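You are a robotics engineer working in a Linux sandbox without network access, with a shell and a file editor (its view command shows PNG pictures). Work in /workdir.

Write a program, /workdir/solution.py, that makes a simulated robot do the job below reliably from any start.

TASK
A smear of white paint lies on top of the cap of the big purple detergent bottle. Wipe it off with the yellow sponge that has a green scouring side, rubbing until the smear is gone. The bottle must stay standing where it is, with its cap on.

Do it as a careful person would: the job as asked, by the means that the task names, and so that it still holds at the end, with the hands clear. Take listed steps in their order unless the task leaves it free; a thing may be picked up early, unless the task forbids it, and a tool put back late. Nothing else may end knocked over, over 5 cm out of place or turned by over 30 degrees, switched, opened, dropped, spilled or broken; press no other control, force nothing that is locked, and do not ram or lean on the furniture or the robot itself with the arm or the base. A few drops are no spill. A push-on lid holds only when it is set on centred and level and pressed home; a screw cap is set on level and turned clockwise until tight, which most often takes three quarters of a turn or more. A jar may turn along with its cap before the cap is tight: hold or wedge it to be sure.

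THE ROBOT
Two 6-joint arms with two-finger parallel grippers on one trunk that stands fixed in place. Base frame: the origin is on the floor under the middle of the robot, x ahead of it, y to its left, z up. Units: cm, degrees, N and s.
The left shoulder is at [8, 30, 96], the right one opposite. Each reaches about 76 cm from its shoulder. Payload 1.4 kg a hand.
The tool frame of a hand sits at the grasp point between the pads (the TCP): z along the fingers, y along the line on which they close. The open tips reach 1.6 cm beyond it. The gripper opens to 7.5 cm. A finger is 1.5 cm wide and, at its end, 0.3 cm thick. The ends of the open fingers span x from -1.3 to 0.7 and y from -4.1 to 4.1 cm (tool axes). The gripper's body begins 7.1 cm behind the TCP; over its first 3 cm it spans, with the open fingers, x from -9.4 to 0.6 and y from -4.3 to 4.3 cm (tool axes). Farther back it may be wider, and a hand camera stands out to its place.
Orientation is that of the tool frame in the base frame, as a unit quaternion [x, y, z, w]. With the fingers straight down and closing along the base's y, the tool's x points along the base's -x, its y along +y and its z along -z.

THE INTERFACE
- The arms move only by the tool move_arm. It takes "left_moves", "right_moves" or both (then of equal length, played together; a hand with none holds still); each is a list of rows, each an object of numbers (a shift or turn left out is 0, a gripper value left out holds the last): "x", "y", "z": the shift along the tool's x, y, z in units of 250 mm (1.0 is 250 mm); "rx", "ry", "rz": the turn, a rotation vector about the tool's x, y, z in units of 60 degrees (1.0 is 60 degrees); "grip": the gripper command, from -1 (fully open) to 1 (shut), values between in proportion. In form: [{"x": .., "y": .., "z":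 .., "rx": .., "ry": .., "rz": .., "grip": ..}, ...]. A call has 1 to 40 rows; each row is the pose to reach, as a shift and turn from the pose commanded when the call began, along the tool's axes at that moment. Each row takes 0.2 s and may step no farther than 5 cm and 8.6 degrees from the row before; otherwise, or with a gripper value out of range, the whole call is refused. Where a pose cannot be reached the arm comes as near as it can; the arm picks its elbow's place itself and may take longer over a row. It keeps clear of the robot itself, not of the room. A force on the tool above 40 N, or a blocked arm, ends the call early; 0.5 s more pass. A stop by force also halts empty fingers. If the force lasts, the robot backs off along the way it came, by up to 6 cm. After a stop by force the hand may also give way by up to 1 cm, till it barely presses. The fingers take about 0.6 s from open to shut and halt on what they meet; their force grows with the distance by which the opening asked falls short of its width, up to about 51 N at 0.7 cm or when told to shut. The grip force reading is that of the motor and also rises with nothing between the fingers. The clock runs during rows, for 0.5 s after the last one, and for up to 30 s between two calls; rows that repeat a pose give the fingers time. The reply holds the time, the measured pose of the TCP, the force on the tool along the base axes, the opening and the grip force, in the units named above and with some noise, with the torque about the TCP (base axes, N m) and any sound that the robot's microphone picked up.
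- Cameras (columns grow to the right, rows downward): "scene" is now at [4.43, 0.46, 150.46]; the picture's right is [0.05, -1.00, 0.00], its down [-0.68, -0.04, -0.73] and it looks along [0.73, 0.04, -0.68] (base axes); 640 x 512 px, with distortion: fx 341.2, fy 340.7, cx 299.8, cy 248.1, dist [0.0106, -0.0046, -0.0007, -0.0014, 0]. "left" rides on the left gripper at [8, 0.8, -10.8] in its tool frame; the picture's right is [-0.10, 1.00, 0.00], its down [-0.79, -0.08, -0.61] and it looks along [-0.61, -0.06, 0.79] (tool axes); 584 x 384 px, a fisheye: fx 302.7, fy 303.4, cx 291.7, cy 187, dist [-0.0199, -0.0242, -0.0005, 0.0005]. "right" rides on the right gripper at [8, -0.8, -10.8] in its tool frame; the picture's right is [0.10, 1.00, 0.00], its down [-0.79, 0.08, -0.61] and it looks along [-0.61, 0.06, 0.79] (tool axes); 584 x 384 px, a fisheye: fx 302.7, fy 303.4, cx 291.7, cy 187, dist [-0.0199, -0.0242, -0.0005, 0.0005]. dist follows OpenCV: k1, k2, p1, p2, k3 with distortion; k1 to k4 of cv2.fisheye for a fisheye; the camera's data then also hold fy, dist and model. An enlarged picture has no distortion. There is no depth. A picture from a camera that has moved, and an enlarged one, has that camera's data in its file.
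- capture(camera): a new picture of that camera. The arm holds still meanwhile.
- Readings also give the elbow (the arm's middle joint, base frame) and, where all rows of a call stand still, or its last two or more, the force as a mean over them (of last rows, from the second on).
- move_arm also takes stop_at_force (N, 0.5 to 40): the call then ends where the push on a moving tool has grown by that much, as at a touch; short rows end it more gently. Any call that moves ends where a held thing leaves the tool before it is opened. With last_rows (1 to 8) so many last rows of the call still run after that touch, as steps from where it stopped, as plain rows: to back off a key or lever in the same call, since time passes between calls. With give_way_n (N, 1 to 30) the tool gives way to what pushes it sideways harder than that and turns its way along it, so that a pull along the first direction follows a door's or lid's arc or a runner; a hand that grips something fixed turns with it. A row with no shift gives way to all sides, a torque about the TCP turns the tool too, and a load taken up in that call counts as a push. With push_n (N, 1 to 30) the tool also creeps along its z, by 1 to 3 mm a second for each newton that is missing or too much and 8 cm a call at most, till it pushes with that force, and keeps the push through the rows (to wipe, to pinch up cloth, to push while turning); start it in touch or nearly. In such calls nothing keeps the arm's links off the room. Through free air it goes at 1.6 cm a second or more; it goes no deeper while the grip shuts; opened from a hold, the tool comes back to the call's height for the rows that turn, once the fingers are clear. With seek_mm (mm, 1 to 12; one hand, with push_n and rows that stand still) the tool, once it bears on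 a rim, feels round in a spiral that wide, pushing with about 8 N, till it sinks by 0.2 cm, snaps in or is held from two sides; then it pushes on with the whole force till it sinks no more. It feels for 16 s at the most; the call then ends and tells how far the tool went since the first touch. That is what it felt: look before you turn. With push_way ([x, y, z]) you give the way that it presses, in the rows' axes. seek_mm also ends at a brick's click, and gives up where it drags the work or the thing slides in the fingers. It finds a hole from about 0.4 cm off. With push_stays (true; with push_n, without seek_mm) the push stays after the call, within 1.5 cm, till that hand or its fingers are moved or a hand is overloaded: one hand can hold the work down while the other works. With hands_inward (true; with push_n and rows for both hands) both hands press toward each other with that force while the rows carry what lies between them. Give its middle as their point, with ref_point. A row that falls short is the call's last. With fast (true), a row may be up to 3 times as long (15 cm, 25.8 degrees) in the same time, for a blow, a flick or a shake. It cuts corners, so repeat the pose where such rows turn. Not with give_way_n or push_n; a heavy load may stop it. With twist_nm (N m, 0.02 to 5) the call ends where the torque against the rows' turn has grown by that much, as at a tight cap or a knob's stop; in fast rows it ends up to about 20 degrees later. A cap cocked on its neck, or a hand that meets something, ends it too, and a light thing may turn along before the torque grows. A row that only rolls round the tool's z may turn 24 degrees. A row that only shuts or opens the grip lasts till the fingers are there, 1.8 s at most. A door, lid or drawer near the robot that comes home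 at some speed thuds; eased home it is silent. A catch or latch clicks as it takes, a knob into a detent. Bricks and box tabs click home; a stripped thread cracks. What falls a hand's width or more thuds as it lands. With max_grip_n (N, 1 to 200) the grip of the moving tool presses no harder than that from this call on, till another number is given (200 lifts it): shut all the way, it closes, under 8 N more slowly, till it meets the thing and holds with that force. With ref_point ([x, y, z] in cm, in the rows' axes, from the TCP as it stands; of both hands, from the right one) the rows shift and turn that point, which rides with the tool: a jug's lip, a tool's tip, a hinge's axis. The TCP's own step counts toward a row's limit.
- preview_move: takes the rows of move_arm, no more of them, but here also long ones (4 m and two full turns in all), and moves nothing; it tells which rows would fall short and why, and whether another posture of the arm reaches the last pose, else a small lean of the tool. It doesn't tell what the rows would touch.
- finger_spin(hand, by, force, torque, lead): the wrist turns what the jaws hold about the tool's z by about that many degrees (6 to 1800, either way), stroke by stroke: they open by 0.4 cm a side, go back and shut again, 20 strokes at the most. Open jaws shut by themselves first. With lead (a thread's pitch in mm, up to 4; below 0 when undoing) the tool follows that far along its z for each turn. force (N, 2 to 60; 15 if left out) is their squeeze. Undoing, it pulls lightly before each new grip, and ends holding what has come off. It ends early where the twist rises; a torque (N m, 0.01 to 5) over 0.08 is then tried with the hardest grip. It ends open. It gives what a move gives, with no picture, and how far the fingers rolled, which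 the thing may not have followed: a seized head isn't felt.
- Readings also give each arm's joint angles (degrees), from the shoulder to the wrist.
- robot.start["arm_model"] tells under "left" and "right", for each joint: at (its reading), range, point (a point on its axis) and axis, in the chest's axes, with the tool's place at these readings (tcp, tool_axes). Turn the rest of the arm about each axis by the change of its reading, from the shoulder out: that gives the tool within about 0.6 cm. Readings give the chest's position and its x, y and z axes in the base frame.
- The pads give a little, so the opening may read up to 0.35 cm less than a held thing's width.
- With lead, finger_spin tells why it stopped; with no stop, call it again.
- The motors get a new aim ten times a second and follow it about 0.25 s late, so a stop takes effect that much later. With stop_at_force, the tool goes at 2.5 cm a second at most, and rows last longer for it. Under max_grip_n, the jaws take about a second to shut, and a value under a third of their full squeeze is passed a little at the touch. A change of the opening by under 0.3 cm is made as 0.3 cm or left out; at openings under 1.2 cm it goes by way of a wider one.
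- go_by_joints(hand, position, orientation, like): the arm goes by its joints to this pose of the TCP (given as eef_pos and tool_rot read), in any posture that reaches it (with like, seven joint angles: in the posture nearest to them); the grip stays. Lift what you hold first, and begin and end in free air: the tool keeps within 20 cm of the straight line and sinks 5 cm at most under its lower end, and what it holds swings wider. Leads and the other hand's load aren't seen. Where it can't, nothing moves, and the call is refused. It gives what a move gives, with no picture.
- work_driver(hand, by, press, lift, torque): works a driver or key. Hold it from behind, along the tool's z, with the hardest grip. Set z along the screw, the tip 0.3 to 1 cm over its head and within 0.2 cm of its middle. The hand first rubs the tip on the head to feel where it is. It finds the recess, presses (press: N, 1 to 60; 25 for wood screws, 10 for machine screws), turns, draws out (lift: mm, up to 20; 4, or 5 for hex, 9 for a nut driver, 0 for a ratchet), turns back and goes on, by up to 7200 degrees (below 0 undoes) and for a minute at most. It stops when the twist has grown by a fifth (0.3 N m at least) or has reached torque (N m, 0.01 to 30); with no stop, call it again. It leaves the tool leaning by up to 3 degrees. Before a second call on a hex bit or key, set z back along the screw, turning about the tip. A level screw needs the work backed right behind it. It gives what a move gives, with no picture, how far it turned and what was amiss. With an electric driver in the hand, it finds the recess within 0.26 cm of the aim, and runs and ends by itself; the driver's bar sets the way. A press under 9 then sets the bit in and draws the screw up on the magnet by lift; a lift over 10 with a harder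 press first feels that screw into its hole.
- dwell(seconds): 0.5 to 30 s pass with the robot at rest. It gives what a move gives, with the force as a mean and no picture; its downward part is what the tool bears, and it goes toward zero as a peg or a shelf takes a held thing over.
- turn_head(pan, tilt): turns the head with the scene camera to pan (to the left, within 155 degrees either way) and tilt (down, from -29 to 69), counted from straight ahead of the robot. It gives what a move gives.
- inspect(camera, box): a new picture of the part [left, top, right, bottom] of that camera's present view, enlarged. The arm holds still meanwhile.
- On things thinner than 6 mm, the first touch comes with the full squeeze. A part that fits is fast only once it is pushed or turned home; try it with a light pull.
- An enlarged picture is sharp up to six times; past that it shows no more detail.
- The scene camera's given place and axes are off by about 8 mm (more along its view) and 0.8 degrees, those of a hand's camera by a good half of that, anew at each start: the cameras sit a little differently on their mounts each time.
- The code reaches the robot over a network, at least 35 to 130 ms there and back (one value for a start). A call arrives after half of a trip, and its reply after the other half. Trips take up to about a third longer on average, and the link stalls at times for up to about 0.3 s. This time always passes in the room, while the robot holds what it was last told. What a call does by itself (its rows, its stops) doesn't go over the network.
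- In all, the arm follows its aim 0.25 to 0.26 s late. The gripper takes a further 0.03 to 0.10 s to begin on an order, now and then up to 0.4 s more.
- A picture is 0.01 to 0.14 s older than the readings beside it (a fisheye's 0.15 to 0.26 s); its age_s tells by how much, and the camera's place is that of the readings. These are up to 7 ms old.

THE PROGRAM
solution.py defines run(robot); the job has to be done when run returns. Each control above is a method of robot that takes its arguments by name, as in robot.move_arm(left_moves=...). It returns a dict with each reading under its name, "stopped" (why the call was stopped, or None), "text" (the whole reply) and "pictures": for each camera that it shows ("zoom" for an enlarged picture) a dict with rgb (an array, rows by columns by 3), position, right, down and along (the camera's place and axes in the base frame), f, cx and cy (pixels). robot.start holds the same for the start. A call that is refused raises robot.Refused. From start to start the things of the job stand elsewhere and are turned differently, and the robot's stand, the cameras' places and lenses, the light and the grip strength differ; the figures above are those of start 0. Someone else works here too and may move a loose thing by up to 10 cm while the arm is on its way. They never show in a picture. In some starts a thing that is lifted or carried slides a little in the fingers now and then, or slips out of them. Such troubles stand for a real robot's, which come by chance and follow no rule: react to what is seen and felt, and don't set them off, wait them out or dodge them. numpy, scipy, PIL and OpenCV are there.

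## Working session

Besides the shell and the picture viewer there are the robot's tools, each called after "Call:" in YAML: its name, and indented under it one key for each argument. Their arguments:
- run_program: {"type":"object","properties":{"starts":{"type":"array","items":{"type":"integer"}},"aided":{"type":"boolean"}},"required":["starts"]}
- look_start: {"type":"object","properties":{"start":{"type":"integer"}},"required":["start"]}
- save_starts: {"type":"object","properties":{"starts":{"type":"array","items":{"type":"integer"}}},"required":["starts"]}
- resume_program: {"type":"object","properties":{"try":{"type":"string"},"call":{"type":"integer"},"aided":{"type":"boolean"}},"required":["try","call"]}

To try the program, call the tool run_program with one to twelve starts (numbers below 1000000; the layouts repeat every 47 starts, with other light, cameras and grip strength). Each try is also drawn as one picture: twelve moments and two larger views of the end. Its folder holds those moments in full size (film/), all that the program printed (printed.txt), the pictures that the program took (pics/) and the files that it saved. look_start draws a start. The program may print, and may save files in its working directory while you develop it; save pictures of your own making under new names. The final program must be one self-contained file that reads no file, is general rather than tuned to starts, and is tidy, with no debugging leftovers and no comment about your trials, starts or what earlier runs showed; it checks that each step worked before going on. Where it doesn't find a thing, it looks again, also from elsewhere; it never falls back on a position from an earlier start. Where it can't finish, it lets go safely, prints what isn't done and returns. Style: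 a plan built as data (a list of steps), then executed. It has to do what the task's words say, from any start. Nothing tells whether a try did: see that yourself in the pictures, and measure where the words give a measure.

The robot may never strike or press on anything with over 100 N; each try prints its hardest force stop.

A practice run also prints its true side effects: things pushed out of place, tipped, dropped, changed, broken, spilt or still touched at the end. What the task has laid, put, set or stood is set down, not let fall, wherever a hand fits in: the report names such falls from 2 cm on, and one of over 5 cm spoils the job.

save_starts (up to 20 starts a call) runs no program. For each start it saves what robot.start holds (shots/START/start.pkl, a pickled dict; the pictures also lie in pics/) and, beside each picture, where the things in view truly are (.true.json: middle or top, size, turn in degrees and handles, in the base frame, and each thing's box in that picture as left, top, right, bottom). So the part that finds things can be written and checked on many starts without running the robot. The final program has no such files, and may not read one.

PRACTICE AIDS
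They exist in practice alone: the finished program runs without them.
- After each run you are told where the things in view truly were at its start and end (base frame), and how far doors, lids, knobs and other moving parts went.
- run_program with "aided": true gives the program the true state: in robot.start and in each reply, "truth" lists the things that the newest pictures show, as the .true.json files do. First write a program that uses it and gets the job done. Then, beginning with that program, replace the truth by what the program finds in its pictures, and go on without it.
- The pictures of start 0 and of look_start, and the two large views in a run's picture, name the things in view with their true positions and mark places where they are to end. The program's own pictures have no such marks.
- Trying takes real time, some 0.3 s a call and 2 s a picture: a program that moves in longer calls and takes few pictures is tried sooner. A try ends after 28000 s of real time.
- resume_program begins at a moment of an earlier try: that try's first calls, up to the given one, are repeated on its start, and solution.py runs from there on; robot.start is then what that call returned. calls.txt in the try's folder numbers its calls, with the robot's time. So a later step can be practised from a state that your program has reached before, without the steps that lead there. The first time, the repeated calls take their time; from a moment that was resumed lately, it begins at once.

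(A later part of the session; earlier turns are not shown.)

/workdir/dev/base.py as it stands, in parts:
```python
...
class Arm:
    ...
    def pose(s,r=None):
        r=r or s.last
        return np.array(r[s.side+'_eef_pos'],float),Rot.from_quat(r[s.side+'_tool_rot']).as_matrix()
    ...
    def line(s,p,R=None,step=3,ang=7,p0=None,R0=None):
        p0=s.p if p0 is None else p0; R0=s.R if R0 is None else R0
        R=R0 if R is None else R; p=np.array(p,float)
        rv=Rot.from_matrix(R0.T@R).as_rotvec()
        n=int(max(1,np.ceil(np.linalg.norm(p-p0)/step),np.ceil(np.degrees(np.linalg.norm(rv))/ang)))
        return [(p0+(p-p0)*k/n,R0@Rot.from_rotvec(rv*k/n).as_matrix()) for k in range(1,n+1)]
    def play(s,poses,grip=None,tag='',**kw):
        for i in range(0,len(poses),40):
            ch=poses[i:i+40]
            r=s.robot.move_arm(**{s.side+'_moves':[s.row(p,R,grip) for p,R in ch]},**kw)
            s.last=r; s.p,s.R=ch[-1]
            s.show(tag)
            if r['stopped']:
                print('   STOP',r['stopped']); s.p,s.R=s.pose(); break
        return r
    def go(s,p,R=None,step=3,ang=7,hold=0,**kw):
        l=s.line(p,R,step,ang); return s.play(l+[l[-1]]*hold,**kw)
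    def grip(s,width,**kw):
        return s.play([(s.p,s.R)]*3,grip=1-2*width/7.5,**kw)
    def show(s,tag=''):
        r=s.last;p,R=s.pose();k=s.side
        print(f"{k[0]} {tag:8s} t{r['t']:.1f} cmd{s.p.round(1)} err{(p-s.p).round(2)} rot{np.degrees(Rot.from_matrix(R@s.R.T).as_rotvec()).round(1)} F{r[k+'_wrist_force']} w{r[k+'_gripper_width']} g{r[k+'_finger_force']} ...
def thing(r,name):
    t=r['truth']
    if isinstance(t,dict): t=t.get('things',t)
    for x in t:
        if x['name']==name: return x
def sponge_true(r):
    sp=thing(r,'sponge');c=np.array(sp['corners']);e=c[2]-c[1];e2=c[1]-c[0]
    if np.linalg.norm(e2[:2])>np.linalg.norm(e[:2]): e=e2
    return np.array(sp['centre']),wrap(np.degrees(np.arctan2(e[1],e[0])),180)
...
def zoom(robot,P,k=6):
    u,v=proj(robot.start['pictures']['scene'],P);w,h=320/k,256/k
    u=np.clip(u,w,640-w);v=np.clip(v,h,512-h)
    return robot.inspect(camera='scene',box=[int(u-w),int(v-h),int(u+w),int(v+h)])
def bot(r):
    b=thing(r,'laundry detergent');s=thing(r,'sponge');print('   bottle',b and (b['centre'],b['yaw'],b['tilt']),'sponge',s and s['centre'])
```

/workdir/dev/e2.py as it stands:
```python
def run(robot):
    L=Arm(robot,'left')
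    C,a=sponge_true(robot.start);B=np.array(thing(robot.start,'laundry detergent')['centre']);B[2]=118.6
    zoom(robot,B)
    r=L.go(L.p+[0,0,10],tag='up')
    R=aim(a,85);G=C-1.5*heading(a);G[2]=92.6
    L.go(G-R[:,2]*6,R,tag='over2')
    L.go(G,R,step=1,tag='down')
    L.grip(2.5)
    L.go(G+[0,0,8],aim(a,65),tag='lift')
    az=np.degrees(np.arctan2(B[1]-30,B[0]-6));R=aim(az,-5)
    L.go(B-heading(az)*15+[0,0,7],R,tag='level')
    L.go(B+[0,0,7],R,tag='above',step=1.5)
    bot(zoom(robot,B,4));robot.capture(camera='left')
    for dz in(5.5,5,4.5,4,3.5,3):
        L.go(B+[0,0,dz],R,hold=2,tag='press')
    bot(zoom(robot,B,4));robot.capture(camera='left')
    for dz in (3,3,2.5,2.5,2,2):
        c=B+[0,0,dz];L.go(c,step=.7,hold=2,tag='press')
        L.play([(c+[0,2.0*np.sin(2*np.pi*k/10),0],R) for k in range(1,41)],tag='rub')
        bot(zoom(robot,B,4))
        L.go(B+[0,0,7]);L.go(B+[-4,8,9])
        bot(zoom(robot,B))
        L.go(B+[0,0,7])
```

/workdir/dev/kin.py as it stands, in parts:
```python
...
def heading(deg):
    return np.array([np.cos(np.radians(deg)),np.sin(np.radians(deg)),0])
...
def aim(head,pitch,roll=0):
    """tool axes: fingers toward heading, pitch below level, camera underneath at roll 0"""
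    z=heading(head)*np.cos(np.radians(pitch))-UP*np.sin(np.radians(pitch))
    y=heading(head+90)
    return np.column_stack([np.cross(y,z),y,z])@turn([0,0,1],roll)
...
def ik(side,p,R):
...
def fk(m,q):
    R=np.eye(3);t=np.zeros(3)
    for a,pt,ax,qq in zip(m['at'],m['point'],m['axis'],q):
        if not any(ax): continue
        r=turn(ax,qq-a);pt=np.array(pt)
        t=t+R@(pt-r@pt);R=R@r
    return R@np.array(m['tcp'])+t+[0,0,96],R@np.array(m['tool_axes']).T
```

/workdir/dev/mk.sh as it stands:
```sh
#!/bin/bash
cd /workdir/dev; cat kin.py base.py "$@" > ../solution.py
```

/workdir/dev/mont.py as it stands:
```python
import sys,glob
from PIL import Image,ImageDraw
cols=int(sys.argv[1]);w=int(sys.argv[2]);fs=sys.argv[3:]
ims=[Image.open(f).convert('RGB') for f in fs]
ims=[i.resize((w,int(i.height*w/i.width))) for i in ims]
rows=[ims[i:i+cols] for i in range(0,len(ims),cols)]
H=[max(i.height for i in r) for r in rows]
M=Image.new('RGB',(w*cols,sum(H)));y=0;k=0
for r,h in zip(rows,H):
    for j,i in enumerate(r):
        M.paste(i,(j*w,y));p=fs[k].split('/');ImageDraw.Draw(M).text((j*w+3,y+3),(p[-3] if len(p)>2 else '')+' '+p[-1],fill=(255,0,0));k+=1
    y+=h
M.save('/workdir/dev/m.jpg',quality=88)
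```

```bash
cd /workdir; head -20 runs/005_start16/printed.txt; head -12 runs/005_start16/calls.txt | cut -c1-400
```

```text
l up       t1.5 cmd[39.7 29.8 98.6] err[-0.15  0.04 -0.51] rot[ 0.   0.9 -0. ] F[0.5, -0.8, -2.6] w7.51 g0.0
l over2    t3.2 cmd[46.1 10.9 98.6] err[-1.73  4.51  0.03] rot[-0.6  0.6  1.5] F[-7.3, 2.8, -3.4] w7.51 g0.1
l down     t5.2 cmd[46.6 10.8 92.6] err[-2.    4.43  0.96] rot[-0.9  0.9  1.6] F[4.2, -1.9, 6.8] w7.51 g0.1
l          t6.8 cmd[46.6 10.8 92.6] err[-2.15  3.88  0.91] rot[-2.4  1.4  1.7] F[-1.5, -2.2, 4.3] w2.48 g0.6
l lift     t8.0 cmd[ 46.6  10.8 100.6] err[-1.53  4.48 -0.37] rot[-0.3  1.3  1.6] F[6.6, -2.3, 3.2] w2.45 g0.0
l level    t10.7 cmd[ 44.   -4.9 125.6] err[-0.53  4.7  -0.12] rot[-0.3  1.5  2.5] F[-0.5, 1.9, -0.9] w2.45 g0.0
l above    t13.3 cmd[ 55.  -15.  125.6] err[-0.57  5.14  0.21] rot[-0.8  0.8  1.7] F[-7.0, 6.2, -6.8] w2.45 g0.1
   bottle ([55.0, -15.0, 104.1], 90.0, 0) sponge [48.0, 10.5, 91.6]
l press    t14.6 cmd[ 55.  -15.  124.1] err[-0.21  4.72 -0.94] rot[0.1 1.9 1.7] F[3.6, -2.7, 0.8] w2.45 g0.1
l press    t15.8 cmd[ 55.  -15.  123.6] err[-0.15  4.68 -1.08] rot[0.2 2.1 1.8] F[5.3, -3.0, 2.6] w2.45 g0.1
l press    t17.0 cmd[ 55.  -15.  123.1] err[-0.15  4.64 -1.07] rot[0.2 2.1 1.8] F[5.3, -5.1, 3.7] w2.45 g0.1
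l press    t18.2 cmd[ 55.  -15.  122.6] err[-0.15  4.71 -1.07] rot[0.2 2.1 1.8] F[4.9, -2.6, 2.5] w2.45 g0.1
l press    t19.3 cmd[ 55.  -15.  122.1] err[-0.15  4.66 -0.96] rot[0.2 1.9 1.8] F[5.7, -4.1, 2.3] w2.45 g0.1
l press    t20.5 cmd[ 55.  -15.  121.6] err[-0.16  4.63 -1.08] rot[0.3 2.  1.7] F[5.7, -3.7, 2.2] w2.45 g0.0
   bottle ([55.0, -15.0, 104.1], 90.0, 0) sponge [48.0, 10.5, 91.6]
l press    t21.8 cmd[ 55.  -15.  121.6] err[-0.16  4.63 -1.09] rot[0.3 2.  1.7] F[5.2, -3.4, 2.9] w2.45 g0.1
l rub      t30.4 cmd[ 55.  -15.  121.6] err[-0.28  4.5  -1.08] rot[0.3 1.9 1.9] F[7.5, -6.5, 3.8] w2.45 g0.1
   bottle ([55.0, -15.0, 104.1], 90.0, 0) sponge [48.0, 10.5, 91.6]
l          t31.5 cmd[ 55.  -15.  125.6] err[-0.63  5.02  0.5 ] rot[-1.   0.4  2. ] F[-8.9, 6.2, -6.6] w2.45 g0.0
l          t32.9 cmd[ 51.   -7.  127.6] err[-0.42  4.62 -0.59] rot[0.3 1.5 2. ] F[5.6, -5.4, 5.0] w2.45 g0.2
1 0.1 s inspect
2 1.5 s move_arm
3 3.2 s move_arm
4 5.2 s move_arm
5 6.8 s move_arm
6 8.0 s move_arm
7 10.7 s move_arm
8 13.3 s move_arm
9 13.4 s inspect
10 13.4 s capture
11 14.6 s move_arm
12 15.8 s move_arm
```

```bash
cd /workdir; python3 - <<'E'
s=open('dev/base.py').read()
s=s.replace("""            ch=poses[i:i+40]
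""","""            ch=poses[i:i+40]
            m=[ik(s.side,p,R) for p,R in ch]
            if min(x[1] for x in m)<0.2 or min(x[2] for x in m)<1: print('   MARGIN',min(x[1] for x in m),min(x[2] for x in m),m[-1])
""")
s=s.replace("""            if r['stopped']:
""","""            for k in r:
                if 'out of reach' in k: print('   SHORT',r[k])
            if r['stopped']:
""")
s=s.replace("""    def grip(s""","""    def swing(s,p,R,step=3,**kw):
        q0=ik(s.side,s.p,s.R)[0];q1,a,b=ik(s.side,np.array(p,float),R);assert a>0 and b>0,(a,b,q1)
        m=s.robot.start['arm_model'][s.side]
        for n in range(1,200):
            l=[fk(m,q0+(q1-q0)*k/n) for k in range(n+1)]
            if all(np.linalg.norm(u[0]-v[0])<step and np.degrees(Rot.from_matrix(u[1].T@v[1]).magnitude())<7 for u,v in zip(l,l[1:])):break
        return s.play(l[1:-1]+[(np.array(p,float),R)],**kw)
    def sync(s,p,R):
        p=np.array(p,float)
        s.last=s.robot.go_by_joints(hand=s.side,position=list(map(float,p)),orientation=list(map(float,Rot.from_matrix(R).as_quat())),like=list(map(float,ik(s.side,p,R)[0])))
        s.p,s.R=p,R;s.show('sync');return s.last
    def grip(s""")
open('dev/base.py','w').write(s)
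s=open('dev/e2.py').read()
s=s.replace("R=aim(a,85)","R=aim(a,75)").replace("L.go(G-R[:,2]*6,R,tag='over2')","print(L.sync(G-R[:,2]*6,R)['text'])").replace("aim(a,65)","aim(a,60)").replace("G=C-1.5*","G=C-2*")
open('dev/e2.py','w').write(s)
E
dev/mk.sh e2.py
```

```text
(no output)
```

Call:
run_program:
  starts: [16]
  aided: true

```text
start 16: the program ran to its end; ended at 108 s after 60 calls; force stops 0; side effects: sponge tipped; picture: runs/006_start16/film.png
truly, at the start (base frame, cm): sponge middle [48.1, 10.6, 91.6]; canvas patch middle [56.7, -37.7, 90.1], its own corners [[64.5, -46.0, 90.7], [65.0, -30.4, 90.1], [49.3, -29.7, 90.2], [48.8, -45.4, 90.1]], 100% lying open; laundry detergent middle [55.0, -15.0, 104.1], turned 90.0 degrees; lid middle [55.0, -15.0, 116.6], turned 90.0 degrees
truly, at the end (base frame, cm): sponge middle [57.6, -44.7, 91.8]; lid middle [55.0, -14.8, 116.6], turned 90.0 degrees; laundry detergent middle [55.0, -14.8, 104.1], turned 90.0 degrees; canvas patch middle [56.6, -37.9, 90.1], its own corners [[64.5, -46.1, 90.7], [64.7, -30.4, 90.1], [49.0, -30.0, 90.2], [48.9, -45.7, 90.1]], 100% lying open; mixing dish middle [71.0, -3.0, 91.0], turned 90.0 degrees
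       t59.9 cmd[ 55.  -15.  125.6] err[-0.37  0.13  0.93] rot[-1.  -0.8 -0.1] F[-7.6, 6.3, -5.2] w2.41 g0.1
l          t61.3 cmd[ 51.   -7.  127.6] err[ 0.18 -0.25 -0.36] rot[0.4 0.1 0.3] F[6.1, -4.9, 5.8] w2.41 g0.0
   bottle ([55.0, -15.0, 104.1], 90.0, 0) sponge [57.6, -44.7, 91.8]
l          t62.8 cmd[ 55.  -15.  125.6] err[-0.18  0.24  0.54] rot[-0.6 -0.4 -0.2] F[-7.6, 7.9, -6.8] w2.41 g0.1
l press    t65.1 cmd[ 55.  -15.  121.1] err[ 0.27 -0.22 -0.34] rot[ 0.   0.1 -0.2] F[6.3, -4.5, 3.5] w2.41 g0.1
l rub      t73.9 cmd[ 55.  -15.  121.1] err[-0.02 -0.38 -0.29] rot[-0.1  0.1 -0.3] F[10.1, -10.1, 5.3] w2.41 g0.1
   bottle ([55.0, -15.0, 104.1], 90.0, 0) sponge [57.6, -44.7, 91.8]
l          t75.2 cmd[ 55.  -15.  125.6] err[-0.42  0.06  0.9 ] rot[-0.9 -0.8 -0.2] F[-6.7, 6.2, -5.3] w2.41 g0.1
l          t76.5 cmd[ 51.   -7.  127.6] err[ 0.24 -0.2  -0.4 ] rot[0.5 0.2 0.1] F[5.1, -4.9, 4.9] w2.41 g0.1
   bottle ([55.0, -15.0, 104.1], 90.0, 0) sponge [57.6, -44.7, 91.8]
l          t78.0 cmd[ 55.  -15.  125.6] err[-0.09  0.17  0.68] rot[-0.6 -0.6 -0.2] F[-0.3, 1.6, -1.2] w2.41 g0.1
l press    t80.6 cmd[ 55.  -15.  120.6] err[ 0.16 -0.12  0.15] rot[-0.5 -0.5 -0.1] F[6.1, -4.2, 3.9] w2.41 g0.3
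l rub      t89.1 cmd[ 55.  -15.  120.6] err[-0.17 -0.55  0.26] rot[-0.7 -0.5 -0.6] F[8.5, -10.1, 5.6] w2.41 g0.2
   bottle ([55.0, -14.9, 104.1], 90.0, 0) sponge [57.6, -44.7, 91.8]
l          t90.2 cmd[ 55.  -15.  125.6] err[-0.35  0.09  0.86] rot[-1.  -0.7 -0.3] F[-6.9, 6.2, -4.6] w2.41 g0.1
l          t91.7 cmd[ 51.   -7.  127.6] err[ 0.21 -0.25 -0.56] rot[0.4 0.4 0.2] F[-1.5, -0.5, -1.7] w2.41 g0.1
   bottle ([55.0, -14.9, 104.1], 90.0, 0) sponge [57.6, -44.7, 91.8]
l          t93.1 cmd[ 55.  -15.  125.6] err[-0.15  0.26  0.66] rot[-0.6 -0.4 -0.3] F[-7.5, 7.6, -5.6] w2.41 g0.2
l press    t95.7 cmd[ 55.  -15.  120.6] err[ 0.18 -0.12  0.17] rot[-0.6 -0.4 -0.3] F[5.4, -5.0, 3.0] w2.41 g0.0
l rub      t104.3 cmd[ 55.  -15.  120.6] err[-0.16 -0.56  0.22] rot[-0.7 -0.5 -0.6] F[3.9, -6.2, 3.9] w2.41 g0.1
   bottle ([55.0, -14.8, 104.1], 90.0, 0) sponge [57.6, -44.7, 91.8]
l          t105.4 cmd[ 55.  -15.  125.6] err[-0.35  0.03  0.53] rot[-0.7 -0.3 -0.4] F[-9.0, 8.5, -7.8] w2.41 g0.0
l          t106.8 cmd[ 51.   -7.  127.6] err[ 0.26 -0.3  -0.41] rot[0.4 0.3 0.2] F[4.9, -4.8, 4.3] w2.41 g0.1
   bottle ([55.0, -14.8, 104.1], 90.0, 0) sponge [57.6, -44.7, 91.8]
l          t108.3 cmd[ 55.  -15.  125.6] err[-0.16  0.2   0.58] rot[-0.7 -0.4 -0.2] F[-7.3, 7.8, -5.6] w2.41 g0.1
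```

```bash
cd /workdir; grep -E '^(l |   )' runs/006_start16/printed.txt | head -42; cd runs/006_start16/pics; python3 /workdir/dev/mont.py 4 400 $(ls *.png | tail -n +4 | head -12)
```

```text
l up       t1.4 cmd[39.7 29.8 98.6] err[-0.06  0.   -0.5 ] rot[ 0.   0.8 -0. ] F[-1.2, -0.5, -2.4] w7.51 g0.0
l sync     t2.5 cmd[44.6 11.1 98.4] err[-0.31 -0.08  0.04] rot[-0.3  0.5 -0.6] F[0.6, -0.9, 0.4] w7.51 g0.1
l down     t4.5 cmd[46.1 10.9 92.6] err[-0.05 -0.24  0.6 ] rot[-0.7 -0.4 -0.1] F[-0.8, -0.7, 2.5] w7.51 g0.1
l          t6.5 cmd[46.1 10.9 92.6] err[ 0.08 -0.25  0.72] rot[-0.8 -0.6 -0.1] F[-1.6, -1.6, 3.4] w2.69 g12.7
l lift     t7.6 cmd[ 46.1  10.9 100.6] err[ 0.01 -0.04 -0.21] rot[-0.1  0.5  0.1] F[0.5, 0.3, -0.3] w2.65 g11.4
l level    t10.4 cmd[ 44.   -4.9 125.6] err[ 0.02  0.32 -0.07] rot[0.1 0.3 0.4] F[-1.6, 2.8, -1.7] w2.65 g11.2
l above    t13.2 cmd[ 55.  -15.  125.6] err[-0.07  0.26  0.45] rot[-0.4 -0.2  0.2] F[-5.3, 5.2, -4.3] w2.65 g10.9
   bottle ([55.0, -15.0, 104.1], 90.0, 0) sponge [56.9, -16.3, 126.6]
l press    t14.5 cmd[ 55.  -15.  124.1] err[ 0.3  -0.12 -0.57] rot[0.2 0.4 0.2] F[7.1, -6.5, 3.5] w2.65 g11.0
l press    t15.7 cmd[ 55.  -15.  123.6] err[ 0.28 -0.1  -0.53] rot[0.1 0.3 0.3] F[6.1, -4.6, 3.8] w2.65 g10.9
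l press    t16.9 cmd[ 55.  -15.  123.1] err[ 0.26 -0.06 -0.12] rot[-0.4 -0.1  0.2] F[5.7, -6.4, 4.8] w2.65 g11.9
l press    t18.0 cmd[ 55.  -15.  122.6] err[ 0.22 -0.02  0.28] rot[-0.7 -0.5  0.2] F[5.6, -4.0, 3.9] w2.65 g11.5
l press    t19.2 cmd[ 55.  -15.  122.1] err[0.21 0.03 0.63] rot[-1.1 -1.   0.3] F[4.8, -4.2, 2.6] w2.65 g10.8
l press    t20.4 cmd[ 55.  -15.  121.6] err[0.2  0.06 1.07] rot[-1.5 -1.5  0.3] F[5.8, -4.9, 3.7] w2.65 g11.0
   bottle ([55.0, -15.0, 104.1], 90.0, 0) sponge [57.1, -16.5, 123.4]
l press    t21.7 cmd[ 55.  -15.  121.6] err[0.2  0.06 1.07] rot[-1.5 -1.5  0.3] F[5.3, -4.5, 4.4] w2.65 g10.9
l rub      t29.2 cmd[ 55.  -15.  121.6] err[-0.28  1.09  0.02] rot[-0.1 -0.1 -0.8] F[0.8, -0.2, -0.7] w2.52 g4.6
   STOP stopped in row 34 (left hand): the held thing left the tool; the commanded pose is now the measured one
   bottle ([55.0, -15.0, 104.1], 90.0, 0) sponge [56.5, -15.6, 123.2]
l          t30.2 cmd[ 55.  -15.  125.6] err[-0.16  0.24  0.55] rot[-0.5 -0.5 -0.4] F[-7.7, 7.2, -5.9] w2.52 g4.2
l          t31.6 cmd[ 51.   -7.  127.6] err[ 0.25 -0.32 -0.57] rot[0.7 0.4 0. ] F[7.7, -7.0, 6.4] w2.52 g3.5
   bottle ([55.0, -15.0, 104.1], 90.0, 0) sponge [53.1, -9.3, 128.4]
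l          t33.2 cmd[ 55.  -15.  125.6] err[-0.14  0.26  0.54] rot[-0.4 -0.4 -0.3] F[-8.5, 7.6, -6.3] w2.52 g4.6
l press    t35.3 cmd[ 55.  -15.  121.6] err[ 0.25 -0.17 -0.85] rot[ 0.6  0.7 -0.3] F[5.3, -5.8, 2.4] w2.52 g4.7
l rub      t43.9 cmd[ 55.  -15.  121.6] err[ 0.15 -0.32 -0.79] rot[0.4 0.7 0.2] F[9.7, -11.4, 5.7] w2.41 g0.0
   bottle ([55.0, -15.0, 104.1], 90.0, 0) sponge [57.6, -44.7, 91.8]
l          t45.0 cmd[ 55.  -15.  125.6] err[-0.33  0.31  1.01] rot[-0.9 -0.8  0.3] F[-7.3, 6.0, -5.3] w2.41 g0.0
l          t46.4 cmd[ 51.   -7.  127.6] err[ 0.2  -0.22 -0.31] rot[0.5 0.3 0.3] F[5.7, -5.4, 4.4] w2.41 g0.0
   bottle ([55.0, -15.0, 104.1], 90.0, 0) sponge [57.6, -44.7, 91.8]
l          t47.8 cmd[ 55.  -15.  125.6] err[-0.22  0.24  0.7 ] rot[-0.7 -0.6 -0.3] F[-8.7, 8.2, -6.1] w2.41 g0.1
l press    t50.2 cmd[ 55.  -15.  121.1] err[ 0.15 -0.17 -0.34] rot[-0.1  0.2 -0.3] F[5.7, -4.7, 3.1] w2.41 g0.1
l rub      t58.9 cmd[ 55.  -15.  121.1] err[ 0.05 -0.43 -0.34] rot[-0.2  0.1 -0.4] F[-2.2, 0.5, -2.2] w2.41 g0.1
   bottle ([55.0, -15.0, 104.1], 90.0, 0) sponge [57.6, -44.7, 91.8]
l          t59.9 cmd[ 55.  -15.  125.6] err[-0.37  0.13  0.93] rot[-1.  -0.8 -0.1] F[-7.6, 6.3, -5.2] w2.41 g0.1
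l          t61.3 cmd[ 51.   -7.  127.6] err[ 0.18 -0.25 -0.36] rot[0.4 0.1 0.3] F[6.1, -4.9, 5.8] w2.41 g0.0
   bottle ([55.0, -15.0, 104.1], 90.0, 0) sponge [57.6, -44.7, 91.8]
l          t62.8 cmd[ 55.  -15.  125.6] err[-0.18  0.24  0.54] rot[-0.6 -0.4 -0.2] F[-7.6, 7.9, -6.8] w2.41 g0.1
l press    t65.1 cmd[ 55.  -15.  121.1] err[ 0.27 -0.22 -0.34] rot[ 0.   0.1 -0.2] F[6.3, -4.5, 3.5] w2.41 g0.1
l rub      t73.9 cmd[ 55.  -15.  121.1] err[-0.02 -0.38 -0.29] rot[-0.1  0.1 -0.3] F[10.1, -10.1, 5.3] w2.41 g0.1
   bottle ([55.0, -15.0, 104.1], 90.0, 0) sponge [57.6, -44.7, 91.8]
l          t75.2 cmd[ 55.  -15.  125.6] err[-0.42  0.06  0.9 ] rot[-0.9 -0.8 -0.2] F[-6.7, 6.2, -5.3] w2.41 g0.1
l          t76.5 cmd[ 51.   -7.  127.6] err[ 0.24 -0.2  -0.4 ] rot[0.5 0.2 0.1] F[5.1, -4.9, 4.9] w2.41 g0.1
```

View /workdir/dev/m.jpg

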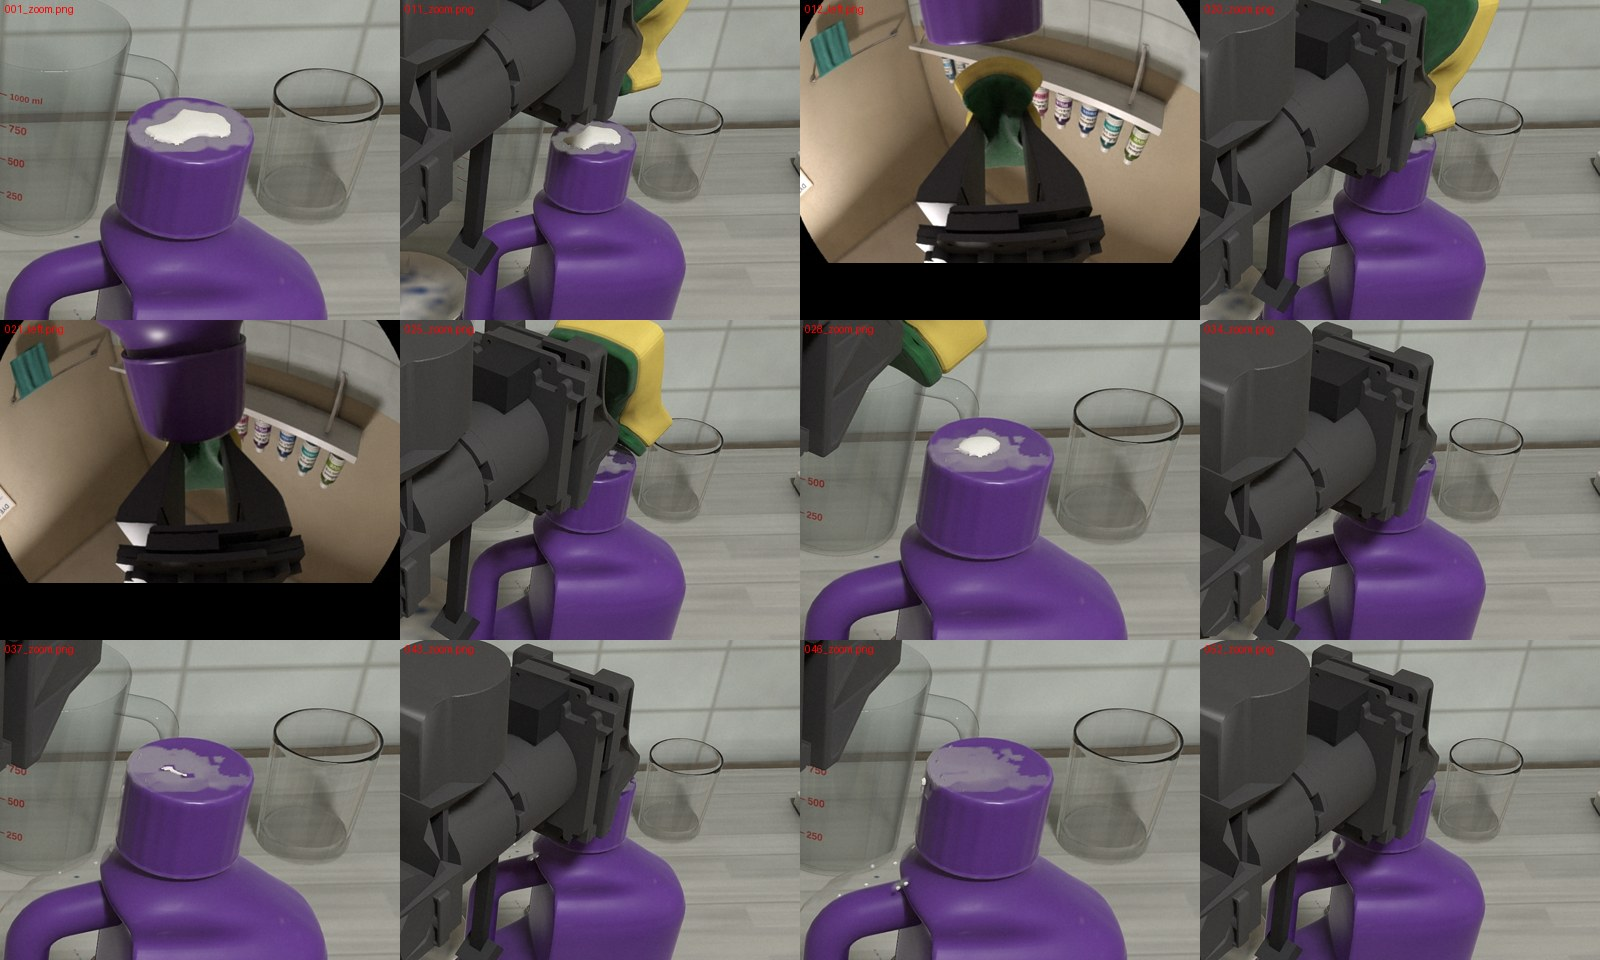

